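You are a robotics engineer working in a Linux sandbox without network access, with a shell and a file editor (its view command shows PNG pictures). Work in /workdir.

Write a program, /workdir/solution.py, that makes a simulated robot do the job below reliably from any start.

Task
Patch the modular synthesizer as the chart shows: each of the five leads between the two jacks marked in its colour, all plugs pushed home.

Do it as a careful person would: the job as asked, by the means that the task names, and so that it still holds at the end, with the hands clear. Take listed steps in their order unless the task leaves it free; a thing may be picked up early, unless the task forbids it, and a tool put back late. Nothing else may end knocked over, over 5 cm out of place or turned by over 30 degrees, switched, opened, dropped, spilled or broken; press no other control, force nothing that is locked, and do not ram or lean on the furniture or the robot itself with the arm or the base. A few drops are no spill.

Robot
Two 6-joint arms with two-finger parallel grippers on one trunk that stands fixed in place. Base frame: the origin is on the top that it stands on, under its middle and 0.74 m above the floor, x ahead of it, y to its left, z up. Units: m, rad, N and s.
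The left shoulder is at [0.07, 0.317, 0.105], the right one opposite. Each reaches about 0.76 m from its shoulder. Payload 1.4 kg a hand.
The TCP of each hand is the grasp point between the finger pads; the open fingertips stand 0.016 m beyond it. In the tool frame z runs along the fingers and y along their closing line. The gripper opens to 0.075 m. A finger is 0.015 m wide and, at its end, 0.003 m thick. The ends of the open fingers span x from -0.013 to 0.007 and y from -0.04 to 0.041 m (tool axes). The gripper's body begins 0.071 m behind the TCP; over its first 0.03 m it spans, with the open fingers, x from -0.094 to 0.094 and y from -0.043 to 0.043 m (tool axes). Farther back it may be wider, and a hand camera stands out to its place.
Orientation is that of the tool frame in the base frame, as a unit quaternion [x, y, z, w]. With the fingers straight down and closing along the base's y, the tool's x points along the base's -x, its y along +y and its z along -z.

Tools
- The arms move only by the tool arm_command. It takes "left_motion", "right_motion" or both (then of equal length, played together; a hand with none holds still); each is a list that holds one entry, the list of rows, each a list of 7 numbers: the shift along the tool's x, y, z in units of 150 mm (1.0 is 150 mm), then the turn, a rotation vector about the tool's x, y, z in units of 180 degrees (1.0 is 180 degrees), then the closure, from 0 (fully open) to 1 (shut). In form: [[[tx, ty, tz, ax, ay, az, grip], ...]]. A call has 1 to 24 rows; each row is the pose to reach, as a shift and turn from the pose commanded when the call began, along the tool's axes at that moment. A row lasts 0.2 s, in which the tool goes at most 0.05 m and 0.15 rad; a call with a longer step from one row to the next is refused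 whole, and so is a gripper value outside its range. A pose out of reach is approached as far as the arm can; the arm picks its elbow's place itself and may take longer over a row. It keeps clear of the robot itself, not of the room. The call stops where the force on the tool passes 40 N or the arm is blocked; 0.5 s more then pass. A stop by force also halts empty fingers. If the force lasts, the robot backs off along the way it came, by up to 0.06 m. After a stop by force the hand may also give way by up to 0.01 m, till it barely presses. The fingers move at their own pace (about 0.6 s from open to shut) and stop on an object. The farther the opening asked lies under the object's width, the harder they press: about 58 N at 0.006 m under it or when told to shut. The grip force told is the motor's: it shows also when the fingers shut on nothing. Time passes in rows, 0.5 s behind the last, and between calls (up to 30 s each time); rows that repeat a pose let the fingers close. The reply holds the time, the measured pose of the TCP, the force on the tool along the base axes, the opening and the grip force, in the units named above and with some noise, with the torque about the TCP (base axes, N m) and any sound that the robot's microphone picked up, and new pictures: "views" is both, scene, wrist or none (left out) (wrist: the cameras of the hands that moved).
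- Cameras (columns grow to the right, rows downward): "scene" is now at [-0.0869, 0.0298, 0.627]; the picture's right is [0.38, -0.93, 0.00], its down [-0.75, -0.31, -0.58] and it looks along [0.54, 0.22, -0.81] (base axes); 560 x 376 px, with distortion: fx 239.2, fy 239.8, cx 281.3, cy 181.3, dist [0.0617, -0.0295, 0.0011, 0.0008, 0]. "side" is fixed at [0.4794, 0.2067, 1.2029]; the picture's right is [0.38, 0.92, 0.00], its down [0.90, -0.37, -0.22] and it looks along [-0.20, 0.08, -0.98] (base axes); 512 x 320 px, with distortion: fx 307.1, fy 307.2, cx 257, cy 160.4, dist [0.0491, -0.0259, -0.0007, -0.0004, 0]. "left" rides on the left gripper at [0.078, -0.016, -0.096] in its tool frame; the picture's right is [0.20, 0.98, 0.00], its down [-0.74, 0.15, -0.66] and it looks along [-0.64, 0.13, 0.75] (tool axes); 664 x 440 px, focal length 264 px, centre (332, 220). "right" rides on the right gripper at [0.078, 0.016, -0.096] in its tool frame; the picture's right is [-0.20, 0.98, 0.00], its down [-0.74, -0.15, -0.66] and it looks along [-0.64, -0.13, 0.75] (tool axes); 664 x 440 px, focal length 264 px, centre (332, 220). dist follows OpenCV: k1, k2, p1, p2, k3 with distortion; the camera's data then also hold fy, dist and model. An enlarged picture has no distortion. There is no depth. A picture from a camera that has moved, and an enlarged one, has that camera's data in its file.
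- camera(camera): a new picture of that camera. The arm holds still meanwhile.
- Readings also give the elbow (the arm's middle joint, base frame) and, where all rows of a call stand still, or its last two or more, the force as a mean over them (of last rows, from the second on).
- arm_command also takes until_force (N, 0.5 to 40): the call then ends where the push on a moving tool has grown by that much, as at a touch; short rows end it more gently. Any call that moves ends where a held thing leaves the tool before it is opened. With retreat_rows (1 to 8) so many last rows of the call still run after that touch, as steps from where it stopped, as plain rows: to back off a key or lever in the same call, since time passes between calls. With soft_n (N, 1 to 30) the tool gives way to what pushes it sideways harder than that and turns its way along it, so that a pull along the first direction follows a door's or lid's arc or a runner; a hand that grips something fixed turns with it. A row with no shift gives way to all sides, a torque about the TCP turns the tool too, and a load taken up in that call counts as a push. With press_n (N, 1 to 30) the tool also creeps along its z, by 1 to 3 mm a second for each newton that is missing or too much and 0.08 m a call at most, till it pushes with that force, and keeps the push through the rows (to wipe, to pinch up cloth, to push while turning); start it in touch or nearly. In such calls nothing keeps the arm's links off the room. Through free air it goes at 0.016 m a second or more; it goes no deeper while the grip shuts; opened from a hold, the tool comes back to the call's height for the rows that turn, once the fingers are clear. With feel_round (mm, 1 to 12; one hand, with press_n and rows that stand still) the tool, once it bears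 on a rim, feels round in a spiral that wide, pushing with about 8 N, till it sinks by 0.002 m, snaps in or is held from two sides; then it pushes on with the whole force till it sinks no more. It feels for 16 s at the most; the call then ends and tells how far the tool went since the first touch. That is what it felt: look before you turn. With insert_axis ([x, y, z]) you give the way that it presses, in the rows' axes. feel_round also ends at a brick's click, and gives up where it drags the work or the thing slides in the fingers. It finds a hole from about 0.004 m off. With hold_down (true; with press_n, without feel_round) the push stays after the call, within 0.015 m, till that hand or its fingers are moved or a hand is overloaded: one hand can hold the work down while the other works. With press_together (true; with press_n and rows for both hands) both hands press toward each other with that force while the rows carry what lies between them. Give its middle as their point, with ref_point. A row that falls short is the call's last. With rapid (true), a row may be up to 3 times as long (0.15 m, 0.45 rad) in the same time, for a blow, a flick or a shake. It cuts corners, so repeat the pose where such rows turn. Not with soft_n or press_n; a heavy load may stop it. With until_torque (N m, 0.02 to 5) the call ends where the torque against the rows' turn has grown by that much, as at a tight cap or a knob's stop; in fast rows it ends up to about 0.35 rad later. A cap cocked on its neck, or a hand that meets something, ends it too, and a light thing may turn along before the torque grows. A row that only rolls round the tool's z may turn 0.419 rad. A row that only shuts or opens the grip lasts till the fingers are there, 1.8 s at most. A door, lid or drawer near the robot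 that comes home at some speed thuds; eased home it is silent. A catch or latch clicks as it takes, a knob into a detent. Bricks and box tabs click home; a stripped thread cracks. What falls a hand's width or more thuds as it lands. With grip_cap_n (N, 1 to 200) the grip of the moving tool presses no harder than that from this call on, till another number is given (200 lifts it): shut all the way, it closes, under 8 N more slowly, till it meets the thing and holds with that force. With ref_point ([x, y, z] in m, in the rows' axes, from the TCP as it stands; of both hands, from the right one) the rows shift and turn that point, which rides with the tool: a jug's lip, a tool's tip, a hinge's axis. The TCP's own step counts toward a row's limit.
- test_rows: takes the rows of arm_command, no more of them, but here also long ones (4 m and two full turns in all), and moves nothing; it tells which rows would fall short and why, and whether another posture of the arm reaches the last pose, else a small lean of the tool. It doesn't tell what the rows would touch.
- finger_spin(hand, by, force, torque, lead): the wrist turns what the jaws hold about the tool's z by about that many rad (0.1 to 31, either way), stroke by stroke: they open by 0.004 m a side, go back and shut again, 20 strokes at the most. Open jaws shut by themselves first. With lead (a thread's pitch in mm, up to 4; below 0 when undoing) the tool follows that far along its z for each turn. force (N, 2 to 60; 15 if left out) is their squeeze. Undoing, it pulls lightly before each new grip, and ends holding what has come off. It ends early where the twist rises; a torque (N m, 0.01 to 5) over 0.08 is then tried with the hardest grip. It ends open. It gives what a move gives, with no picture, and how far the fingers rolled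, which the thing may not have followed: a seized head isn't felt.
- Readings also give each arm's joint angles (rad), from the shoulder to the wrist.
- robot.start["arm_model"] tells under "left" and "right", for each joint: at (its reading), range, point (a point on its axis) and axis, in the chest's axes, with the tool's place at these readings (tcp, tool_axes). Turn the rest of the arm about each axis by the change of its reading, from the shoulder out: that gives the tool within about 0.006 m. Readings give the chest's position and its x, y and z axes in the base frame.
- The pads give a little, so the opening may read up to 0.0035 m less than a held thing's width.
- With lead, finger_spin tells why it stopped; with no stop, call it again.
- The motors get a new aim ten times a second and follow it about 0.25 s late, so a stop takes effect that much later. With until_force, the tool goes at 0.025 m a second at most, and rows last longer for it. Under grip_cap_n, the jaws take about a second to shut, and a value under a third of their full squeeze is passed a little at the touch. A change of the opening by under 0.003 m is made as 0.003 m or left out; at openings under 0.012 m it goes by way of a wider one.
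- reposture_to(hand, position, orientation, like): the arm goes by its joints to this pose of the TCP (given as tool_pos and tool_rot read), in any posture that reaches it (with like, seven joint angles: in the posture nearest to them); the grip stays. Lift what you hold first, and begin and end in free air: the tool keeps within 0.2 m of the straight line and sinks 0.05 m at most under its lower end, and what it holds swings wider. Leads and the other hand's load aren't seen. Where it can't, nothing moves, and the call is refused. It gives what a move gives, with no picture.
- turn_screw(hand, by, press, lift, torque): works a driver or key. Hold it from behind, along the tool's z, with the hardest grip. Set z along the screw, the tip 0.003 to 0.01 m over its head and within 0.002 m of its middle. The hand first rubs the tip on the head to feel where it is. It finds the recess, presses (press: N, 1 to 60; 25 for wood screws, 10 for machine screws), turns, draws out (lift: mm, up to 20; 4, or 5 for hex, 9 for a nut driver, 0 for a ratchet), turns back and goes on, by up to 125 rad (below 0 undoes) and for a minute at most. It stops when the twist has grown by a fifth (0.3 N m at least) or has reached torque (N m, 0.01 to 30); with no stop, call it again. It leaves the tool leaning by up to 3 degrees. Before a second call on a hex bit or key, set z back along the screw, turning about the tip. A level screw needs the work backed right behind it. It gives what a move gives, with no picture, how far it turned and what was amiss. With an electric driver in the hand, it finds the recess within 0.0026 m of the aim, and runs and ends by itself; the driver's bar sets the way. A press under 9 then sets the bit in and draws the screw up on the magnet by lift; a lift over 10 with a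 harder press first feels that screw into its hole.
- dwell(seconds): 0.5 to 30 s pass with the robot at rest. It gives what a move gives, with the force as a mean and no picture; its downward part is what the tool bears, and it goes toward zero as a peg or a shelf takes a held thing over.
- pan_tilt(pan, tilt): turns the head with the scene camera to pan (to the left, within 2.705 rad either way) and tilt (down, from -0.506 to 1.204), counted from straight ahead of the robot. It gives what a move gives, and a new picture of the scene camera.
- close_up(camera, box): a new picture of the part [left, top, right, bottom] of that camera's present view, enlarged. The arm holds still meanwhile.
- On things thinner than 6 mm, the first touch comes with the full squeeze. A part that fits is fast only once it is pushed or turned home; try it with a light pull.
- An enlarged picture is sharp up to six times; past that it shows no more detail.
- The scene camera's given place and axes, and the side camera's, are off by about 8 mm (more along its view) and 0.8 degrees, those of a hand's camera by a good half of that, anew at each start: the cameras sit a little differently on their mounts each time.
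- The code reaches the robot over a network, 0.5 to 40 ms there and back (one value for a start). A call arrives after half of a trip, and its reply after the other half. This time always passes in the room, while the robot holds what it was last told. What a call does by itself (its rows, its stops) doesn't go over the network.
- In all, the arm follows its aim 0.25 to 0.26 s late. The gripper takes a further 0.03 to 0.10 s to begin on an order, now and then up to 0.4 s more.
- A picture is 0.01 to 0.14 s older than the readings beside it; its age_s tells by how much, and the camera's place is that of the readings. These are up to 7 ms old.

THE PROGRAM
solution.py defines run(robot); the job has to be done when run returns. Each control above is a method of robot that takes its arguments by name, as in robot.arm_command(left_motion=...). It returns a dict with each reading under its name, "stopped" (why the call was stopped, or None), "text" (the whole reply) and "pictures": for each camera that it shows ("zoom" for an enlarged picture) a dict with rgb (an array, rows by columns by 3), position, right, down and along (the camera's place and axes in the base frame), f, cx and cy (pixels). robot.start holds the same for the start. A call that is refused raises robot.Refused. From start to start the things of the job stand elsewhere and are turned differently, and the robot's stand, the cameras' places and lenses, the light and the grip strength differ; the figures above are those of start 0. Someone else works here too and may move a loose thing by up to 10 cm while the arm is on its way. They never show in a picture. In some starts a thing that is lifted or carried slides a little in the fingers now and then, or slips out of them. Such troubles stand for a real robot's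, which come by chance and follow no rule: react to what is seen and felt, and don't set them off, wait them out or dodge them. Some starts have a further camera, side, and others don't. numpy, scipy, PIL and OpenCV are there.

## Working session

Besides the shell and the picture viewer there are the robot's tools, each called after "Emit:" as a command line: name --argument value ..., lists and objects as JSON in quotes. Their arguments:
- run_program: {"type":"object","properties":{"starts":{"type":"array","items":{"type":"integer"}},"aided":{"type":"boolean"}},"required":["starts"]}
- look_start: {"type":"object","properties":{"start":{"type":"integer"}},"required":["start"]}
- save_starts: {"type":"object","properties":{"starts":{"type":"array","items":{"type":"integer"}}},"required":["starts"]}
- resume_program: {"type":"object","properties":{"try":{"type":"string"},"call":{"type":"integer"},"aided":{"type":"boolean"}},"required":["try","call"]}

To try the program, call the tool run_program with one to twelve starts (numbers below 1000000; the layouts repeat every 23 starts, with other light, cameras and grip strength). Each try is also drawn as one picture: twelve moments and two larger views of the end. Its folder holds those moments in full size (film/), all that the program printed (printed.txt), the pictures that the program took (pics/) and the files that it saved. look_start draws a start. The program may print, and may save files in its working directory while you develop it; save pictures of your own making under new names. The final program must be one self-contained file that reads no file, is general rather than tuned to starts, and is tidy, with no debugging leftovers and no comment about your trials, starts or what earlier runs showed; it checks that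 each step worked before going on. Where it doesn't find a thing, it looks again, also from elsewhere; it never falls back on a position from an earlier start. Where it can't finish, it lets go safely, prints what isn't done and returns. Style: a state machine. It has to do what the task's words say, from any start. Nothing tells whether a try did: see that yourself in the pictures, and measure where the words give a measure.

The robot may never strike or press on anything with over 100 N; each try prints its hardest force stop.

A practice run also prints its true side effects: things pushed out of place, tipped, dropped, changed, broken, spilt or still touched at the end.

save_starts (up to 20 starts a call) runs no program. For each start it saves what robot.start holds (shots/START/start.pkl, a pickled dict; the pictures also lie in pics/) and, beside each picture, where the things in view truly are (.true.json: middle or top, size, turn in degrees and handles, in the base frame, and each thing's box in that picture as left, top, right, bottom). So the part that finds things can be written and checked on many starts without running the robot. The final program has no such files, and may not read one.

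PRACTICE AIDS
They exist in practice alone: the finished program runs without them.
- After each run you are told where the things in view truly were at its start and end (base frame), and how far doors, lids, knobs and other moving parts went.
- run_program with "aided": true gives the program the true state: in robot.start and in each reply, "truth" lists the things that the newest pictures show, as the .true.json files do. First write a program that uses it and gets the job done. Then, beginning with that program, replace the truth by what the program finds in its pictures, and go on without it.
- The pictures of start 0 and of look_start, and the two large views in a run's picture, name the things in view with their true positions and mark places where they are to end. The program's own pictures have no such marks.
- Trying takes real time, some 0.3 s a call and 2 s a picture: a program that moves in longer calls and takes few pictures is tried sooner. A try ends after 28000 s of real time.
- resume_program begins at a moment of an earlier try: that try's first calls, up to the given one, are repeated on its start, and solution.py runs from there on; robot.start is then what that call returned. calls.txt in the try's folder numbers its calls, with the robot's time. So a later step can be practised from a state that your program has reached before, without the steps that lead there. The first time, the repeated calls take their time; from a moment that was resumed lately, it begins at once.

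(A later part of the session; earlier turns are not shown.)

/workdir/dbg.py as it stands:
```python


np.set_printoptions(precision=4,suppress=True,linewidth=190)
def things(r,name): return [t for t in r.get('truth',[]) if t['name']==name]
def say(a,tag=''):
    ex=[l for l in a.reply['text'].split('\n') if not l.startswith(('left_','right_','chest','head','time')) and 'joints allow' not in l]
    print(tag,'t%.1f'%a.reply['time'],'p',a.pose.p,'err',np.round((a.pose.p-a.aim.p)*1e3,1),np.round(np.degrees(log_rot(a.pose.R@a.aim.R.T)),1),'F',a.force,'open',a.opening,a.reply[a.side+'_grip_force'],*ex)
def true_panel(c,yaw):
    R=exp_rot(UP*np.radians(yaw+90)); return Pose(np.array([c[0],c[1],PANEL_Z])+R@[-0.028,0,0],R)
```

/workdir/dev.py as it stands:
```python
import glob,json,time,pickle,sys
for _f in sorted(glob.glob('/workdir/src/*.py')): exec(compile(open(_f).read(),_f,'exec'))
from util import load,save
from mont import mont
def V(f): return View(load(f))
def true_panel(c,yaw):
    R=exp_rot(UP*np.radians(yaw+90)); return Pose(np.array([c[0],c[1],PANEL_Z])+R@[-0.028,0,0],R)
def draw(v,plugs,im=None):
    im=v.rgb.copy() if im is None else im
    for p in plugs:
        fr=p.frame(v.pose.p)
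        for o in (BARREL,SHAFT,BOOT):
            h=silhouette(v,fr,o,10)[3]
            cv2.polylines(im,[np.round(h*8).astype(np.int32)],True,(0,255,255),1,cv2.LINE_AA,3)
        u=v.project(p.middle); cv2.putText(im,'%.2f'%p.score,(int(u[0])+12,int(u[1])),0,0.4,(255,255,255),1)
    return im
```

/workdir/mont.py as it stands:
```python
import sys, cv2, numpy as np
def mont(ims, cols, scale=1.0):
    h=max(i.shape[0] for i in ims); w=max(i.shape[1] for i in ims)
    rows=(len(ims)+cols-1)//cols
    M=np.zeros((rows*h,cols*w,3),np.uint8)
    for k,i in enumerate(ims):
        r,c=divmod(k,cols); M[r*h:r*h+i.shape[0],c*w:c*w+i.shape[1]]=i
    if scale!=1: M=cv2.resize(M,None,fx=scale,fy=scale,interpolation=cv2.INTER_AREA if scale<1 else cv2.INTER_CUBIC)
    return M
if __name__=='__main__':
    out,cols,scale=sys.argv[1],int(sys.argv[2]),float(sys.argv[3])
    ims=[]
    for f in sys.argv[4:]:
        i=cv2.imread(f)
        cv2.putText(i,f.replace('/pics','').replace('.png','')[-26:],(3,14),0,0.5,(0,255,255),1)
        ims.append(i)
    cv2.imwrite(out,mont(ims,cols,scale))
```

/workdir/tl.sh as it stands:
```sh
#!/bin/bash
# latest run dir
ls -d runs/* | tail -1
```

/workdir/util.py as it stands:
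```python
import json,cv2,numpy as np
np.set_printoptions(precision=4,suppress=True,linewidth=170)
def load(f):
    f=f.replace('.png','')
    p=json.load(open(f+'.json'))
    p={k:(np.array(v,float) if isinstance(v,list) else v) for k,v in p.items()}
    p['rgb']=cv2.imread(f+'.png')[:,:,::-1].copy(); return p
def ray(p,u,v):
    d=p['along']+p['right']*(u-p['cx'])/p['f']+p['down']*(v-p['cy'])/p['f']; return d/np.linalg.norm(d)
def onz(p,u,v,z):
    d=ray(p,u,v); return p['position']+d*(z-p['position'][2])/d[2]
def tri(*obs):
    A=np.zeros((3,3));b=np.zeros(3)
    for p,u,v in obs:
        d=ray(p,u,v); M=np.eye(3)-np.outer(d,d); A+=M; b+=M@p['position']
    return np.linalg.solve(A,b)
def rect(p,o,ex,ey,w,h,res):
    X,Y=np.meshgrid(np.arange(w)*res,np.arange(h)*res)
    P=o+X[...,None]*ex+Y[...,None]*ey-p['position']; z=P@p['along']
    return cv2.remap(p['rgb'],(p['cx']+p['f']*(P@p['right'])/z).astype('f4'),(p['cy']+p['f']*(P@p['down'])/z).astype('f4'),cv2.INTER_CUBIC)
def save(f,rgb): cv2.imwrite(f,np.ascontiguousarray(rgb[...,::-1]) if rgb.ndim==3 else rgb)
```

```bash
cd /workdir; cat $(./tl.sh)/printed.txt | head -30
```

```text
[-0.0024  0.0026  0.0184] [0.2547 0.0039 0.967 ] 0.7586206896551724
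   tip [ 0.4 -4.5 10.5] tilt [-0.1  1.2] 12 [([0.257, 0.262, 0.115], 2)]
h t38.5 p [0.2535 0.27   0.1396] err [ 0.1 -1.   0.4] [ 0.3 -0.1  0.1] F [ 0.5 -0.5  1. ] open 0.0126 53.3
   tip [ 0.9 -1.   9.5] tilt [-0.1  0.4] 12 [([0.258, 0.266, 0.115], 1)]
h t39.5 p [0.2518 0.2724 0.1341] err [-0.7 -0.   0.4] [ 0.5  0.1 -0.3] F [ 1.1 -1.3  1.8] open 0.0126 53.2
   tip [-1.3  1.   3.8] tilt [-0.3  0.2] 13 [([0.256, 0.268, 0.109], 2)]
h t40.4 p [0.2527 0.2716 0.1327] err [-0.6  0.  -0.2] [ 0.2 -0.1 -0.3] F [ 0.  -0.8  0.3] open 0.0126 52.9
   tip [ 0.1 -0.4  2.7] tilt [ 0.2 -0.4] 12 [([0.257, 0.267, 0.108], 1)]
h t41.4 p [0.2528 0.2713 0.1322] err [-0.6 -0.3 -1. ] [-0.1 -0.  -0.3] F [ 0.  -0.1 -0.7] open 0.0126 53.2
   tip [ 0.1 -0.2  2. ] tilt [ 0.  -0.3] 12 [([0.257, 0.267, 0.107], 1)]
d t42.6 p [0.254  0.2713 0.128 ] err [ 0.7 -0.1 -0.2] [-0.2 -0.1 -0.4] F [0.4 0.1 1.2] open 0.0126 53.1
d t43.5 p [0.2541 0.2708 0.1233] err [ 0.8 -0.5  0.1] [-0.3 -0.2 -0.3] F [0.7 1.1 1.4] open 0.0126 53.3
   tip [ 1.9 -0.8 -6.9] tilt [ 0.2 -0.5] 12 [([0.258, 0.266, 0.098], 1)]
d t44.7 p [0.2543 0.2706 0.1184] err [ 1.  -0.6  0.2] [-0.3 -0.2 -0.3] F [ 1.  -0.2  0.9] open 0.0126 53.1
d t45.6 p [0.2542 0.2707 0.1163] err [ 1.  -0.4  3.1] [-0.3 -0.2 -0.3] F [1.  0.1 4.4] open 0.0126 52.8
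   tip [  1.8  -1.1 -13.7] tilt [ 0.2 -0.5] 13 [([0.259, 0.266, 0.092], 1)]
d t46.8 p [0.2537 0.2703 0.1125] err [ 0.5 -0.7  4.3] [-0.4 -0.6 -0.3] F [-0.5  0.   3.9] open 0.0126 53.1
d t47.8 p [0.2537 0.2709 0.1099] err [0.5 0.  6.7] [-0.3 -0.7 -0.2] F [-0.3 -0.3  7.1] open 0.0126 53.5
   tip [  1.9  -0.8 -19.7] tilt [ 0.7 -0.5] 13 [([0.258, 0.266, 0.085], 1)]
d t48.9 p [0.2532 0.2704 0.1083] err [ 0.1 -0.4 10.1] [-0.4 -0.8 -0.2] F [-1.4  1.2  9.9] open 0.0126 53.4
d t49.9 p [0.2533 0.2703 0.1044] err [ 0.2 -0.4 11.2] [-0.3 -0.9 -0. ] F [-0.5  0.9 12.3] open 0.0126 53.3
   tip [  1.8  -1.2 -25.1] tilt [ 1.  -0.5] 13 [([0.258, 0.266, 0.08], 0)]
d t51.0 p [0.253  0.2702 0.1002] err [-0.1 -0.4 12. ] [-0.4 -1.2 -0. ] F [-2.6  0.5 12.7] open 0.0126 52.9
d t52.0 p [0.2529 0.2702 0.0976] err [-0.1 -0.3 14.4] [-0.3 -1.2  0.1] F [-2.9  0.5 14.8] open 0.0126 52.8 heard: snap
   tip [  2.   -1.3 -31.9] tilt [ 1.2 -0.5] 13 [([0.258, 0.266, 0.074], 0)]
d t53.2 p [0.253  0.2701 0.0965] err [-0.  -0.3 18.3] [-0.3 -1.5  0.3] F [-3.2  0.6 18.8] open 0.0126 52.8
d t54.1 p [0.2529 0.2698 0.0954] err [-0.1 -0.5 22.2] [-0.4 -1.5  0.2] F [-3.2  2.7 22.4] open 0.0126 53.2
   tip [  2.7  -1.5 -31.6] tilt [ 2.1 -0.7] 13 [([0.258, 0.266, 0.074], 0)]
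d t55.3 p [0.2528 0.2698 0.0949] err [-0.1 -0.4 26.7] [-0.5 -1.9  0.3] F [-4.3  2.2 26.1] open 0.0126 52.9
d t56.2 p [0.2512 0.2701 0.0931] err [-1.6  0.  29.9] [-0.5 -2.   0.4] F [-4.8  2.4 30.1] open 0.0126 53.5
```

```bash
cd /workdir && ls && wc -l src/*.py exp/*.py dbg.py dev.py util.py
```

```text
dbg.py
dev.py
exp
kin.py
lib0.py
mont.py
pics
runs
shots
solution.py
src
start0
tl.sh
util.py
v
   99 src/a_geom.py
  121 src/b_panel.py
  198 src/c_plug.py
  135 src/e_arm.py
   16 exp/e1.py
   13 exp/e2.py
   30 exp/e3.py
   10 exp/e4.py
   12 exp/e5.py
   23 exp/e6.py
    9 dbg.py
   16 dev.py
   21 util.py
  703 total
```

```bash
cd /workdir && cat src/a_geom.py src/b_panel.py
```

```text
import cv2
import numpy as np
from scipy import ndimage
from scipy.optimize import least_squares
from scipy.spatial.transform import Rotation

UP = np.array([0.0, 0.0, 1.0])


# ------------------------------------------------------------------ geometry

def unit(v):
    v = np.asarray(v, float)
    return v / np.maximum(np.linalg.norm(v, axis=-1, keepdims=True), 1e-12)


def exp_rot(v):
    return Rotation.from_rotvec(v).as_matrix()


def log_rot(R):
    return Rotation.from_matrix(R).as_rotvec()


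def heading(angle):
    return np.array([np.cos(angle), np.sin(angle), 0.0])


def bearing(v):
    return float(np.arctan2(v[1], v[0]))


def wrap(angle):
    return (angle + np.pi) % (2 * np.pi) - np.pi


def hand_rot(facing, lean=0.0):
    """Tool pointing down, its camera side towards `facing`, the fingers leant that way by `lean`."""
    h = heading(facing)
    z = h * np.sin(lean) - UP * np.cos(lean)
    x = h * np.cos(lean) + UP * np.sin(lean)
    return np.column_stack([x, np.cross(z, x), z])


class Pose:
    """A rigid frame: origin p and axes in the columns of R."""

    def __init__(self, p, R):
        self.p, self.R = np.array(p, float), np.array(R, float)

    def out(self, local):
        return np.asarray(local, float) @ self.R.T + self.p

    def into(self, points):
        return (np.asarray(points, float) - self.p) @ self.R

    def __mul__(self, other):
        return Pose(self.out(other.p), self.R @ other.R)

    def inverse(self):
        return Pose(-self.p @ self.R, self.R.T)


class View:
    """An undistorted picture with its pinhole camera."""

    def __init__(self, picture):
        self.rgb = np.ascontiguousarray(picture["rgb"])
        axes = np.column_stack([picture["right"], picture["down"], picture["along"]])
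        self.pose = Pose(picture["position"], Rotation.from_matrix(axes).as_matrix())
        self.f = float(picture["f"])
        self.c = np.array([picture["cx"], picture["cy"]], float) - 0.5
        self.size = np.array(self.rgb.shape[1::-1])

    def project(self, points):
        q = self.pose.into(points)
        return self.c + self.f * q[..., :2] / np.maximum(q[..., 2:], 1e-4)

    def rays(self, pixels):
        xy = (np.asarray(pixels, float) - self.c) / self.f
        return np.concatenate([xy, np.ones_like(xy[..., :1])], -1) @ self.pose.R.T

    def on_plane(self, pixels, frame):
        """Where the pixels' rays meet the frame's xy plane, in that frame."""
        o, d = frame.into(self.pose.p), self.rays(pixels) @ frame.R
        return o - d * o[2] / d[..., 2:]

    def inside(self, pixels, margin=0):
        return np.all((pixels >= margin) & (pixels <= self.size - 1 - margin), axis=-1)

    def sample(self, image, pixels):
        """The image's values at an array (rows, columns, 2) of pixels."""
        return cv2.remap(image, np.clip(pixels, -1e4, 1e4).astype(np.float32), None, cv2.INTER_LINEAR,
                         borderMode=cv2.BORDER_REPLICATE)


def grid(xs, ys):
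    x, y = np.meshgrid(xs, ys, indexing="ij")
    return np.stack([x, y, np.zeros_like(x)], -1)


# ------------------------------------------------------------------ the synthesizer's panel

COLUMN_PITCH, ROW_PITCH = 0.062, 0.044
PANEL_Z, RING_RADIUS = 0.066, 0.008
CASE_X, CASE_Y = (-0.067, 0.123), 0.167
JACKS = [(column, row) for column in range(5) for row in range(3)]


def jack_place(jack):
    """A jack in the panel's frame: origin at the middle jack, x away from the robot, y to its left."""
    return np.array([(1 - jack[1]) * ROW_PITCH, (2 - jack[0]) * COLUMN_PITCH, 0.0])


JACK_PLACES = np.array([jack_place(jack) for jack in JACKS])


def whiteness(view):
    return np.log(view.rgb.min(axis=2).astype(np.float32) + 12.0)


def ring_response(view, white, frame, xs, ys):
    """How much each place of the frame's plane looks like a white ring on a dark ground."""
    step = xs[1] - xs[0]
    pixels = view.project(frame.out(grid(xs, ys)))
    flat = view.sample(white, pixels)
    n = int(0.0115 / step) + 1
    dx, dy = np.mgrid[-n:n + 1, -n:n + 1] * step
    radius, sector = np.hypot(dx, dy), np.floor(np.arctan2(dy, dx) / (np.pi / 4)) % 8
    contrasts = []
    for k in range(8):
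        ring = (sector == k) & (radius > 0.0047) & (radius < 0.0074)
        ground = (sector == k) & (radius > 0.0087) & (radius < 0.0108)
        contrasts.append(cv2.filter2D(flat, -1, (ring / ring.sum() - ground / ground.sum()).astype(np.float32)))
    response = np.sort(contrasts, axis=0)[1:4].mean(axis=0)
    return np.clip(response, 0, 0.6) * view.inside(pixels, 2)


def ring_centre(view, white, frame, guess):
    """The middle of the ring near `guess` from its outer edge, and the share of the edge that was seen."""
    angles = np.linspace(0, 2 * np.pi, 48, endpoint=False)
    spokes = np.column_stack([np.cos(angles), np.sin(angles), 0 * angles])
    radii = np.arange(0.0052, 0.0109, 0.00015)
    centre, share = np.array(guess, float), 0.0
    for _ in range(2):
        pixels = view.project(frame.out(centre + spokes[:, None] * radii[None, :, None]))
        profile = ndimage.gaussian_filter1d(np.exp(view.sample(white, pixels)), 2, axis=1)
        drop = -np.gradient(profile, axis=1)
        weight = np.maximum(drop - 0.6 * drop.max(axis=1, keepdims=True), 0) + 1e-9
        edge = (weight * radii).sum(axis=1) / weight.sum(axis=1)
        good = view.inside(pixels).all(axis=1) & (profile[:, 4] > 1.35 * profile[:, -5])
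        basis = np.column_stack([spokes[:, :2], np.ones(len(angles))])
        fit = np.array([0.0, 0.0, RING_RADIUS])
        for band in (0.002, 0.001, 0.0006, 0.0004):
            used = good & (np.abs(edge - basis @ fit) < band)
            if used.sum() < 22:
                return centre, 0.0
            fit = np.linalg.lstsq(basis[used], edge[used], rcond=None)[0]
        if abs(fit[2] - RING_RADIUS) > 0.0012:
            return centre, 0.0
        centre, share = centre + [fit[0], fit[1], 0.0], used.mean()
    return centre, share


def search_panel(view, guess, reach, turn):
    """Slide and turn the jack pattern over the picture, about the guess, till it sits on the most rings."""
    step = 0.001
    xs = np.arange(-ROW_PITCH - reach - 0.04, ROW_PITCH + reach + 0.04, step)
    ys = np.arange(-2 * COLUMN_PITCH - reach - 0.03, 2 * COLUMN_PITCH + reach + 0.03, step)
    response = ring_response(view, whiteness(view), guess, xs, ys)
    spread = ndimage.gaussian_filter(ndimage.maximum_filter(response ** 2, 7), 2)
    n = int(reach / step)
    best = (0.0, guess)
    for angle in np.arange(-turn, turn + 1e-6, np.radians(1.5)):
        R = exp_rot(UP * angle)
        cells = np.round(((JACK_PLACES @ R.T)[:, :2] - [xs[0], ys[0]]) / step).astype(int)
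        padded = np.pad(spread, n)
        votes = sum(padded[i:i + 2 * n + 1, j:j + 2 * n + 1] for i, j in cells)
        i, j = np.unravel_index(votes.argmax(), votes.shape)
        if votes[i, j] > best[0]:
            best = (votes[i, j], guess * Pose([(i - n) * step, (j - n) * step, 0], R))
    return best[1]


def fit_panel(view, guess, tilt_doubt=0.05):
    """The panel's pose from the rings near their guessed places; also the jacks whose rings were seen."""
    white, panel, seen = whiteness(view), guess, {}
    for window in (0.011, 0.005, 0.002):
        offsets = np.arange(-window - 0.012, window + 0.0121, 0.001)
        found = {}
        for jack, place in zip(JACKS, JACK_PLACES):
            if not view.inside(view.project(panel.out(place)), 4):
                continue
            response = ring_response(view, white, panel, place[0] + offsets, place[1] + offsets)[12:-12, 12:-12]
            i, j = np.unravel_index(response.argmax(), response.shape)
            if response[i, j] > 0.1:
                centre, share = ring_centre(view, white, panel, place + [offsets[12 + i], offsets[12 + j], 0])
                if share > 0.45:
                    found[jack] = (view.project(panel.out(centre)), share)
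        if len(found) < 3:
            return guess, {}
        places = np.array([jack_place(jack) for jack in found])
        pixels = np.array([pixel for pixel, _ in found.values()])
        shares = np.array([share for _, share in found.values()])

        def moved(x):
            return guess * Pose(x[:3], exp_rot(x[3:]))

        def misses(x):
            return (view.on_plane(pixels, moved(x)) - places)[:, :2]

        def residuals(x):
            doubts = [0.02, 0.02, 0.01, tilt_doubt, tilt_doubt, 0.1]
            return np.r_[(misses(x) * shares[:, None]).ravel() / 0.0003, x / doubts]

        x = least_squares(residuals, np.zeros(6), loss="soft_l1", x_scale=0.01).x
        x = least_squares(residuals, x, loss="cauchy", f_scale=2.0, x_scale=0.01).x
        panel = moved(x)
        seen = {jack: found[jack][1] for jack, miss in zip(found, np.linalg.norm(misses(x), axis=1)) if miss < 0.001}
    return (panel, seen) if len(seen) >= 3 else (guess, {})
```

```bash
cd /workdir && cat src/c_plug.py src/e_arm.py
```

```text
# ------------------------------------------------------------------ colours and plugs

# Log ratios red/green and blue/green.
LEAD_CHROMA = {"red": (1.35, -0.25), "yellow": (0.23, -1.25), "green": (-0.72, -0.85),
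               "blue": (-0.52, 0.60), "purple": (0.68, 0.74)}
GROUND_CHROMA = [(0.25, -0.48), (0.04, -0.08), (0.58, -0.50)]
COLOURS = list(LEAD_CHROMA)

# Outlines as (distance behind the tip, radius).
SHAFT = [(0.0, 0.0017), (0.0025, 0.0032), (0.030, 0.0032)]
BARREL = [(0.030, 0.006), (0.031, 0.007), (0.062, 0.007), (0.065, 0.0052)]
BOOT = [(0.065, 0.0042), (0.075, 0.0028)]
SHAFT_LENGTH, BARREL_MIDDLE, BARREL_RADIUS, PLUG_LENGTH = 0.030, 0.0475, 0.007, 0.075


def colour_maps(view):
    """For each lead colour, how surely each pixel has it (0 to 1)."""
    if not hasattr(view, "maps"):
        log = np.log(cv2.GaussianBlur(view.rgb.astype(np.float32), (0, 0), 0.7) + 7.0)
        a, b = log[..., 0] - log[..., 1], log[..., 2] - log[..., 1]
        distances = np.array([np.hypot(a - p, b - q) for p, q in [*LEAD_CHROMA.values(), *GROUND_CHROMA]])
        weights = np.exp((distances.min(axis=0) - distances) / 0.09)
        view.maps = dict(zip(COLOURS, (weights / weights.sum(axis=0)).astype(np.float32)))
    return view.maps


class Plug:
    """A plug by the middle of its barrel and the direction in which its tip points."""

    def __init__(self, colour, middle, axis, score=0.0):
        self.colour, self.middle, self.axis, self.score = colour, np.array(middle, float), unit(axis), score

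    def point(self, behind_tip):
        return self.middle + (BARREL_MIDDLE - behind_tip) * self.axis

    @property
    def tip(self):
        return self.point(0.0)

    def moved(self, pose):
        return Plug(self.colour, pose.out(self.middle), pose.R @ self.axis, self.score)

    def frame(self, eye):
        side = unit(np.cross(self.axis, eye - self.middle))
        return Pose(self.middle, np.column_stack([self.axis, side, np.cross(self.axis, side)]))


def silhouette(view, frame, outline, count):
    """Evenly spread points (in the plug's frame), pixels and outward normals of a turned part's silhouette."""
    angles = np.linspace(0, 2 * np.pi, 48, endpoint=False)
    points = np.concatenate([np.column_stack([0 * angles + BARREL_MIDDLE - s, r * np.cos(angles), r * np.sin(angles)])
                             for s, r in outline])
    pixels = view.project(frame.out(points))
    order = cv2.convexHull(pixels.astype(np.float32), returnPoints=False).ravel()
    order = np.r_[order, order[0]]
    along = np.r_[0, np.cumsum(np.linalg.norm(np.diff(pixels[order], axis=0), axis=1))]
    at = (np.arange(count) + 0.5) / count * along[-1]
    local = np.column_stack([np.interp(at, along, points[order, k]) for k in range(3)])
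    edge = np.diff(pixels[order], axis=0)[np.clip(np.searchsorted(along, at) - 1, 0, len(order) - 2)]
    normals = unit(np.column_stack([edge[:, 1], -edge[:, 0]]))
    spots = view.project(frame.out(local))
    normals *= np.sign(np.sum(normals * (spots - spots.mean(axis=0)), axis=1))[:, None]
    return local, spots, normals, pixels[order[:-1]].astype(np.float32)


def barrel_outline(view, frame):
    """The border of the coloured patch that the barrel makes in the picture."""
    local, spots, normals, hull = silhouette(view, frame, BARREL, 100)
    nearer = BOOT if frame.into(view.pose.p)[0] < 0 else SHAFT
    local2, spots2, normals2, hull2 = silhouette(view, frame, nearer, 40)

    def depth(polygon, pixels):
        return np.array([cv2.pointPolygonTest(polygon, (float(u), float(v)), True) for u, v in pixels])

    pixel = view.f * 0.001 / frame_depth(view, frame)
    free, cut = depth(hull2, spots) < -0.3 * pixel, depth(hull, spots2) > 0.8 * pixel
    return np.r_[local[free], local2[cut]], np.r_[spots[free], spots2[cut]], np.r_[normals[free], -normals2[cut]]


def frame_depth(view, frame):
    return max(view.pose.into(frame.p)[2], 0.02)


def colour_edges(view, colour, spots, normals, reach, width):
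    """Along each normal, the offset at which the colour ends, and how clearly."""
    step = max(width / 6, 0.25)
    n, k = int(reach / step) + 1, max(int(round(width / step)), 2)
    offsets = np.arange(-n - 2 * k, n + 2 * k + 1) * step
    pixels = spots[:, None] + offsets[None, :, None] * normals[:, None]
    member = view.sample(colour_maps(view)[colour], pixels)
    sums = np.cumsum(member, axis=1)
    at = np.arange(2 * k, 2 * k + 2 * n + 1)
    drop = ((sums[:, at - 1] - sums[:, at - 1 - k]) - (sums[:, at + k] - sums[:, at])) / k
    best = at[np.argmax(drop - 0.15 * np.abs(offsets[at]) / reach, axis=1)]
    clarity = np.clip(drop.max(axis=1), 0, 1) * view.inside(pixels[:, [0, -1]]).all(axis=1)
    rgb = view.sample(view.rgb, pixels).astype(float)
    window = np.take_along_axis(rgb, (best[:, None] + np.arange(-k, k + 1))[..., None], axis=1)
    inner, outer = window[:, :k // 2 + 1].mean(axis=1), window[:, -(k // 2 + 1):].mean(axis=1)
    contrast = inner - outer
    share = np.sum((window - outer[:, None]) * contrast[:, None], axis=2) / (np.sum(contrast ** 2, axis=1) + 1)[:, None]
    return offsets[best] + (np.clip(share, 0, 1).sum(axis=1) - k - 0.5) * step, clarity


def fit_plug(view, plug, prior, hidden=None, reaches=(0.007, 0.004, 0.002, 0.001, 0.001)):
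    """Fit the barrel's outline to the picture.

    `prior` gives a plug's deviations from what is known, in standard deviations, and `hidden` tells which
    points of the outline may be covered. The result's score is the share of the outline that fits.
    """
    for reach in reaches:
        frame = plug.frame(view.pose.p)
        scale = view.f / frame_depth(view, frame)
        local, spots, normals = barrel_outline(view, frame)
        if hidden is not None:
            free = ~hidden(frame.out(local))
            local, spots, normals = local[free], spots[free], normals[free]
        if len(local) < 12:
            return Plug(plug.colour, plug.middle, plug.axis)
        offset, clarity = colour_edges(view, plug.colour, spots, normals, reach * scale, max(0.0008 * scale, 2.0))
        edges, weight = spots + offset[:, None] * normals, np.clip((clarity - 0.25) / 0.35, 0, 1)
        doubt = max(0.15 * reach * scale, 0.5)

        def moved(x):
            return frame * Pose(x[:3], exp_rot([0.0, x[3], x[4]]))

        def misses(x):
            return np.sum((view.project(moved(x).out(local)) - edges) * normals, axis=1)

        def residuals(x):
            miss, pose = misses(x) / doubt, moved(x)
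            robust = np.sign(miss) * np.sqrt(np.log1p(miss ** 2))
            return np.r_[0.5 * weight * robust, prior(Plug(plug.colour, pose.p, pose.R[:, 0]))]

        x = least_squares(residuals, np.zeros(5), x_scale=[0.001] * 3 + [0.03] * 2, max_nfev=25).x
        score = np.mean((weight > 0.3) & (np.abs(misses(x)) < max(0.0005 * scale, 1.0)))
        plug = Plug(plug.colour, moved(x).p, moved(x).R[:, 0], score)
    return plug


def bar_kernel(angle, step, along, across):
    """An averaging kernel over a bar that spans `along` in the direction `angle`, and `across` on both sides."""
    n = int(np.hypot(max(np.abs(along)), across[1]) / step) + 1
    dx, dy = np.mgrid[-n:n + 1, -n:n + 1] * step
    u, v = dx * np.cos(angle) + dy * np.sin(angle), np.abs(dy * np.cos(angle) - dx * np.sin(angle))
    bar = (u >= along[0]) & (u <= along[1]) & (v >= across[0]) & (v <= across[1])
    return (bar / bar.sum()).astype(np.float32)


def tip_evidence(view, plug):
    """Positive if the dark boot and the cord lie at the plug's tail and the bare shaft at its tip."""
    side = unit(np.cross(plug.axis, view.pose.p - plug.middle))

    def strip(image, distances, width):
        points = plug.middle + np.multiply.outer(distances, plug.axis)[:, None] \
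            + np.multiply.outer(np.linspace(-width, width, 9), side)
        return view.sample(image, view.project(points)).astype(float)

    def tailness(sign):
        light = strip(view.rgb, sign * np.linspace(0.021, 0.026, 6), 0.002).max(axis=2)
        cord = strip(colour_maps(view)[plug.colour], sign * np.linspace(0.030, 0.042, 7), 0.004).max(axis=1)
        return cord.mean() - 0.7 * np.log(np.percentile(light, 70) + 15)

    return tailness(-1) - tailness(1)


def lying_plugs(view, colour, centre, half, height=0.0):
    """The plugs of a colour that lie on a level surface, within `half` of `centre`; the best first."""
    step = 0.001
    xs, ys = (np.arange(c - h, c + h, step) for c, h in zip(centre[:2], np.broadcast_to(half, 2)))
    level = height + BARREL_RADIUS
    pixels = view.project(grid(xs, ys) + UP * level)
    member = view.sample(colour_maps(view)[colour], pixels) * view.inside(pixels)
    solid = cv2.morphologyEx(member, cv2.MORPH_OPEN, cv2.getStructuringElement(cv2.MORPH_ELLIPSE, (7, 7)))
    if solid.max() < 0.5:
        return []
    angles = np.radians(np.arange(0, 180, 10))
    match = np.array([cv2.filter2D(0.5 * (member + solid), -1, bar_kernel(a, step, (-0.017, 0.017), (0, 0.0062)))
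                      - 0.7 * cv2.filter2D(solid, -1, bar_kernel(a, step, (-0.017, 0.017), (0.011, 0.015)))
                      for a in angles])
    best, plugs = match.max(axis=0), []
    for _ in range(5):
        i, j = np.unravel_index(best.argmax(), best.shape)
        if best[i, j] < 0.4:
            break
        plug = Plug(colour, [xs[i], ys[j], level], heading(angles[match[:, i, j].argmax()]))
        offset = grid(xs, ys) + UP * level - plug.middle
        best[(np.abs(offset @ plug.axis) < 0.03) & (np.abs(offset @ np.cross(UP, plug.axis)) < 0.011)] = 0
        if tip_evidence(view, plug) < 0:
            plug.axis = -plug.axis
        plug = fit_plug(view, plug, lambda p: [(p.middle[2] - level) / 0.003, p.axis[2] / 0.05],
                        reaches=(0.004, 0.002, 0.001))
        if tip_evidence(view, plug) < 0:
            plug.axis = -plug.axis
        if plug.score > 0.45:
            plugs.append(plug)
    return sorted(plugs, key=lambda p: -p.score)


# ------------------------------------------------------------------ the arms

FULL_OPENING = 0.075


class Kinematics:
    """Closed-form inverse kinematics of one arm, from the model that the robot gives."""

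    def __init__(self, start, side):
        model, used = start["arm_model"][side], [0, 1, 3, 4, 5, 6]
        chest = Pose(start["chest position"], np.transpose(start["chest axes"]))
        self.level = np.array([0, 0, np.pi / 2, 0, np.pi / 2, 0])
        self.range = np.array(model["range"])[used]
        chain, points, axes = chest, [], []
        for k, angle in zip(used, self.level):
            point, axis = np.array(model["point"][k]), unit(model["axis"][k])
            points.append(chain.out(point))
            axes.append(chain.R @ axis)
            R = exp_rot(axis * (angle - model["at"][k]))
            chain = chain * Pose(point - R @ point, R)
        tool = chain * Pose(model["tcp"], Rotation.from_matrix(np.transpose(model["tool_axes"])).as_matrix())
        wrist = np.array([points[4][0], points[4][1], points[5][2]])
        self.base, self.wrist, self.tool_R = points[0] * [1, 1, 0], tool.into(wrist), tool.R
        self.shoulder = (points[1] - self.base)[[0, 2]]
        self.upper, self.fore = (points[2] - points[1])[[0, 2]], (points[3] - points[2])[[0, 2]]
        self.link = wrist[0] - points[3][0]
        self.signs = np.sign([axes[0][2], 1, 1, 1, axes[4][2], axes[5][0]])

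    def outward(self, point):
        return bearing(np.asarray(point) - self.base)

    def joints(self, pose):
        """The joint angles for a tool pose, limits not applied; None if it is too far."""
        wrist = pose.out(self.wrist) - self.base
        turn = bearing(wrist)
        c, s = np.cos(turn), np.sin(turn)
        R = np.array([[c, s, 0], [-s, c, 0], [0, 0, 1]]) @ pose.R @ self.tool_R.T
        pitch, yaw = np.arctan2(-R[2, 0], R[0, 0]), np.arcsin(np.clip(R[1, 0], -1, 1))
        roll = np.arctan2(-R[1, 2], R[1, 1])
        reach = np.array([np.hypot(*wrist[:2]), wrist[2]]) - self.shoulder \
            - self.link * np.array([np.cos(pitch), -np.sin(pitch)])
        a, b, d = np.linalg.norm(self.upper), np.linalg.norm(self.fore), np.linalg.norm(reach)
        if not abs(a - b) < d < a + b - 0.004:
            return None
        upper = np.arctan2(reach[0], reach[1]) - np.arccos((a * a + d * d - b * b) / (2 * a * d))
        rest = reach - a * np.array([np.sin(upper), np.cos(upper)])
        fore = np.arctan2(rest[0], rest[1]) - np.arctan2(*self.fore)
        upper -= np.arctan2(*self.upper)
        return self.level + self.signs * [turn, upper, fore - upper, pitch - fore, yaw, roll]

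    def slack(self, pose):
        """How far the joint nearest to a limit is from it, in rad; negative if the pose is out of reach."""
        q = self.joints(pose)
        return -1.0 if q is None else float(min((q - self.range[:, 0]).min(), (self.range[:, 1] - q).min()))

    def eased(self, pose, slack=0.03):
        """The pose, with the fingers tipped outwards as little as it takes to reach it; None if nothing helps."""
        hinge = np.cross(heading(self.outward(pose.out(self.wrist))), UP)
        for angle in np.radians(np.arange(0, 61, 1.5)):
            tipped = Pose(pose.p, exp_rot(hinge * angle) @ pose.R)
            if self.slack(tipped) > slack:
                return tipped
        return None


class Arm:
    """One arm with its hand camera. `aim` is the commanded tool pose and `pose` the measured one."""

    def __init__(self, robot, side):
        self.robot, self.side = robot, side
        self.kin = Kinematics(robot.start, side)
        self.absorb(robot.start)
        self.aim, self.jaws = self.pose, FULL_OPENING
        pictures = robot.start["pictures"]
        self.lens = View(pictures[side]) if side in pictures else self.look()
        self.mount = self.pose.inverse() * self.lens.pose

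    def absorb(self, reply):
        side = self.side
        self.reply = reply
        self.pose = Pose(reply[side + "_tool_pos"], Rotation.from_quat(reply[side + "_tool_rot"]).as_matrix())
        self.force = np.array(reply[side + "_contact_force"])
        self.opening = reply[side + "_opening"]

    def follow(self, poses, step=0.025, turn=0.1, hold=0, **options):
        """Go through the poses on straight lines; tells whether the last one was commanded."""
        rows, last = [], self.aim
        for pose in poses:
            shift, twist = pose.p - last.p, log_rot(last.R.T @ pose.R)
            n = max(1, int(np.ceil(max(np.linalg.norm(shift) / step, np.linalg.norm(twist) / turn))))
            rows += [Pose(last.p + shift * k / n, last.R @ exp_rot(twist * k / n)) for k in range(1, n + 1)]
            last = pose
        rows += [last] * hold
        closure = float(np.clip(1 - self.jaws / FULL_OPENING, 0, 1))
        for k in range(0, len(rows), 24):
            steps = [self.aim.inverse() * row for row in rows[k:k + 24]]
            motion = [[*map(float, s.p / 0.15), *map(float, log_rot(s.R) / np.pi), closure] for s in steps]
            self.absorb(self.robot.arm_command(**{self.side + "_motion": [motion]}, **options))
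            self.aim = rows[k:k + 24][-1]
            if self.reply["stopped"] or "out of reach" in self.reply["text"]:
                self.aim = self.pose
                return False
        return True

    def go(self, pose, **options):
        return self.follow([pose], **options)

    def shift(self, delta, **options):
        return self.go(Pose(self.aim.p + delta, self.aim.R), **options)

    def correct(self, target, gain=1.0, **options):
        """Move the command by what the measured pose lacks of the target."""
        twist = log_rot(target.R @ self.pose.R.T)
        return self.go(Pose(self.aim.p + gain * (target.p - self.pose.p), exp_rot(gain * twist) @ self.aim.R),
                       **options)

    def set_jaws(self, opening, hold=0, **options):
        self.jaws = opening
        return self.go(self.aim, hold=hold, **options)

    def look(self, centre=None, zoom=1.0):
        """A picture of the hand camera, enlarged about a point if one is given."""
        if centre is None:
            return View(self.robot.camera(camera=self.side)["pictures"][self.side])
        self.lens.pose = self.pose * self.mount
        return enlarge(self.robot, self.side, self.lens, centre, zoom)


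def enlarge(robot, camera, lens, centre, zoom):
    half = lens.size / (2.0 * zoom)
    middle = np.clip(lens.project(centre), half, lens.size - half)
    box = [float(v) for v in np.r_[middle - half, middle + half]]
    return View(robot.close_up(camera=camera, box=box)["pictures"]["zoom"])
```

```bash
cd /workdir && cat dbg.py dev.py util.py mont.py tl.sh; for f in exp/e3.py exp/e4.py exp/e5.py exp/e6.py; do echo "#### $f"; cat $f; done
```

```text
np.set_printoptions(precision=4,suppress=True,linewidth=190)
def things(r,name): return [t for t in r.get('truth',[]) if t['name']==name]
def say(a,tag=''):
    ex=[l for l in a.reply['text'].split('\n') if not l.startswith(('left_','right_','chest','head','time')) and 'joints allow' not in l]
    print(tag,'t%.1f'%a.reply['time'],'p',a.pose.p,'err',np.round((a.pose.p-a.aim.p)*1e3,1),np.round(np.degrees(log_rot(a.pose.R@a.aim.R.T)),1),'F',a.force,'open',a.opening,a.reply[a.side+'_grip_force'],*ex)
def true_panel(c,yaw):
    R=exp_rot(UP*np.radians(yaw+90)); return Pose(np.array([c[0],c[1],PANEL_Z])+R@[-0.028,0,0],R)
import glob,json,time,pickle,sys
for _f in sorted(glob.glob('/workdir/src/*.py')): exec(compile(open(_f).read(),_f,'exec'))
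from util import load,save
from mont import mont
def V(f): return View(load(f))
def true_panel(c,yaw):
    R=exp_rot(UP*np.radians(yaw+90)); return Pose(np.array([c[0],c[1],PANEL_Z])+R@[-0.028,0,0],R)
def draw(v,plugs,im=None):
    im=v.rgb.copy() if im is None else im
    for p in plugs:
        fr=p.frame(v.pose.p)
        for o in (BARREL,SHAFT,BOOT):
            h=silhouette(v,fr,o,10)[3]
            cv2.polylines(im,[np.round(h*8).astype(np.int32)],True,(0,255,255),1,cv2.LINE_AA,3)
        u=v.project(p.middle); cv2.putText(im,'%.2f'%p.score,(int(u[0])+12,int(u[1])),0,0.4,(255,255,255),1)
    return im
import json,cv2,numpy as np
np.set_printoptions(precision=4,suppress=True,linewidth=170)
def load(f):
    f=f.replace('.png','')
    p=json.load(open(f+'.json'))
    p={k:(np.array(v,float) if isinstance(v,list) else v) for k,v in p.items()}
    p['rgb']=cv2.imread(f+'.png')[:,:,::-1].copy(); return p
def ray(p,u,v):
    d=p['along']+p['right']*(u-p['cx'])/p['f']+p['down']*(v-p['cy'])/p['f']; return d/np.linalg.norm(d)
def onz(p,u,v,z):
    d=ray(p,u,v); return p['position']+d*(z-p['position'][2])/d[2]
def tri(*obs):
    A=np.zeros((3,3));b=np.zeros(3)
    for p,u,v in obs:
        d=ray(p,u,v); M=np.eye(3)-np.outer(d,d); A+=M; b+=M@p['position']
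    return np.linalg.solve(A,b)
def rect(p,o,ex,ey,w,h,res):
    X,Y=np.meshgrid(np.arange(w)*res,np.arange(h)*res)
    P=o+X[...,None]*ex+Y[...,None]*ey-p['position']; z=P@p['along']
    return cv2.remap(p['rgb'],(p['cx']+p['f']*(P@p['right'])/z).astype('f4'),(p['cy']+p['f']*(P@p['down'])/z).astype('f4'),cv2.INTER_CUBIC)
def save(f,rgb): cv2.imwrite(f,np.ascontiguousarray(rgb[...,::-1]) if rgb.ndim==3 else rgb)
import sys, cv2, numpy as np
def mont(ims, cols, scale=1.0):
    h=max(i.shape[0] for i in ims); w=max(i.shape[1] for i in ims)
    rows=(len(ims)+cols-1)//cols
    M=np.zeros((rows*h,cols*w,3),np.uint8)
    for k,i in enumerate(ims):
        r,c=divmod(k,cols); M[r*h:r*h+i.shape[0],c*w:c*w+i.shape[1]]=i
    if scale!=1: M=cv2.resize(M,None,fx=scale,fy=scale,interpolation=cv2.INTER_AREA if scale<1 else cv2.INTER_CUBIC)
    return M
if __name__=='__main__':
    out,cols,scale=sys.argv[1],int(sys.argv[2]),float(sys.argv[3])
    ims=[]
    for f in sys.argv[4:]:
        i=cv2.imread(f)
        cv2.putText(i,f.replace('/pics','').replace('.png','')[-26:],(3,14),0,0.5,(0,255,255),1)
        ims.append(i)
    cv2.imwrite(out,mont(ims,cols,scale))
#!/bin/bash
# latest run dir
ls -d runs/* | tail -1
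#### exp/e3.py
def run(robot):
    L=Arm(robot,'left')
    sd=robot.start['pictures']['side']; sc=robot.start['pictures']['scene']
    sy=things(robot.start,'modular synthesizer')[0]; c=np.array(sy['centre'])
    pl=things(robot.start,'red patch plug')[1]; a=np.radians(pl['yaw']+90); d=np.array([np.cos(a),np.sin(a),0])
    g=np.array(pl['centre'])-0.012*d
    t=np.radians(10)
    R=toolR(d*np.sin(t)+[0,0,-np.cos(t)],d)
    def look():
        r=robot.camera(camera='left'); r=zoom(robot,'side',sd,L.p,50)
        print('   ',[(x['centre'],x['yaw'],x['tilt']) for x in things(r,'red patch plug')+things(r,'modular synthesizer')])
    L.go(g+[0,0,0.06],R,grip=0.55); L.say('over')
    L.go(g+[0,0,0.025],R); L.say('near')
    for k in range(12):
        L.go(L.cp-[0,0,0.003],R); L.say('down')
        if L.p[2]-L.cp[2]>0.005: break
    look()
    L.go(L.cp+[0,0,0.003],R); L.say('up')
    L.go(L.cp,grip=1.0,hold=3,grip_cap_n=8); L.say('shut'); look()
    L.go(L.cp+[0,0,0.07]); L.say('lift'); look()
    t=np.radians(-35); d=np.array([0,-1,0]); R=toolR(d*np.sin(t)+[0,0,-np.cos(t)],d)
    wall=c[1]+0.167
    L.go([0.24,wall+0.06,0.09],R); L.say('tilt'); look()
    L.go([0.24,wall+0.045,0.07],R); L.say('low')
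    for k in range(5):
        L.go(L.cp+[0,-0.01,0.004],R,v=0.005); L.say('push'); 
        if k%2==0: look()
    R=toolR([0,0,-1],d)
    L.go(L.cp,R); L.say('turn'); look()
    L.go(L.cp+[0,0.03,0],R); L.say('back'); look()
#### exp/e4.py
def run(robot):
    L=Arm(robot,'left'); L.grip=1.0
    def look(tag):
        r=robot.camera(camera='left'); pic=r['pictures']['left']; zoom(robot,'left',pic,L.p+L.R@[0.005,0,0.02],50); r=robot.close_up(camera='side',box=[190,90,382,210])
        print('   ',[(x['centre'],x['yaw'],x['tilt']) for x in things(r,'red patch plug')])
    L.go(L.cp,hold=2,grip_cap_n=200); L.say('grip')
    L.go(L.cp+[0,0.02,0.06]); L.say('up'); look('a')
    R=Rz(-45)@Ry(-14)@DOWN
    L.go([0.26,0.36,0.16],R); L.go([0.255,0.266,0.14],R); L.say('over'); look('b')
    L.go([0.255,0.266,0.125],R); L.say('over'); look('b')
#### exp/e5.py
def run(robot):
    L=Arm(robot,'left')
    pl=things(robot.start,'red patch plug')[1]; g=np.array(pl['centre'])
    for x,t in (([-1,0,0],12),([0,-1,0],12)):
        x=np.array(x,float); t=np.radians(t)
        R=toolR(x*np.sin(t)+[0,0,-np.cos(t)],x)
        cam=R@[0.078,-0.016,-0.096]
        p=g-cam*[1,1,0]-0.012*x; p[2]=0.04
        L.go(p+[0,0,0.04],R); L.go(p,R); L.say('')
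        pic=robot.camera(camera='left')['pictures']['left']; zoom(robot,'left',pic,g,75 if x[1] else 56)
        L.go(p+[0,0,0.04],R)
    L.go(L.cp,grip=0.55); pic=robot.camera(camera='left')['pictures']['left']; zoom(robot,'left',pic,L.p+L.R@[0,0,0.01],60)
#### exp/e6.py
def run(robot):
    L=Arm(robot,'left'); L.jaws=0
    P=true_panel([0.239,0.204],-91); J=jack_place((1,0))
    L.shift(UP*0.012)
    b=np.radians(14); held=Plug('red',[-0.003,0.003,0.018],[np.sin(b),0,np.cos(b)])
    prior=lambda p:[p.middle[1]/0.004,p.axis[1]/0.02,(p.middle[0]+0.003)/0.01,(p.middle[2]-0.012)/0.01,(p.axis[0]-0.2)/0.3]
    hid=lambda P:(P[:,1]<-0.004)&(P[:,2]<0.021)
    v=L.look(L.pose.out(held.point(0.035)),4.2); v.pose=L.mount; held=fit_plug(v,held,prior,hid); print(held.middle,held.axis,held.score)
    def where():
        nonlocal P
        v=L.look(); P,seen=fit_panel(v,search_panel(v,P,0.012,0.06))
        q=held.moved(P.inverse()*L.pose); print('   tip',((q.tip-J)*1e3).round(1),'tilt',np.degrees(q.axis[:2]).round(1),len(seen),[(x['centre'],x['tilt']) for x in things(L.reply,'red patch plug')][1:])
    def target(h):
        a=L.pose.R@held.axis; n=-P.R[:,2]; R=exp_rot(np.cross(a,n))@L.pose.R
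        return Pose(P.out(J+UP*h)-R@held.tip,R)
    for h in (0.008,0.004,0.003,0.003):
        where(); L.correct(target(h)); say(L,'h')
    where()
    for k in range(16):
        L.shift(-P.R[:,2]*0.005,step=0.003); say(L,'d')
        if k%2: where()
        if L.force[2]>28: break
    L.look(L.pose.out(held.point(0.035)),3)
```

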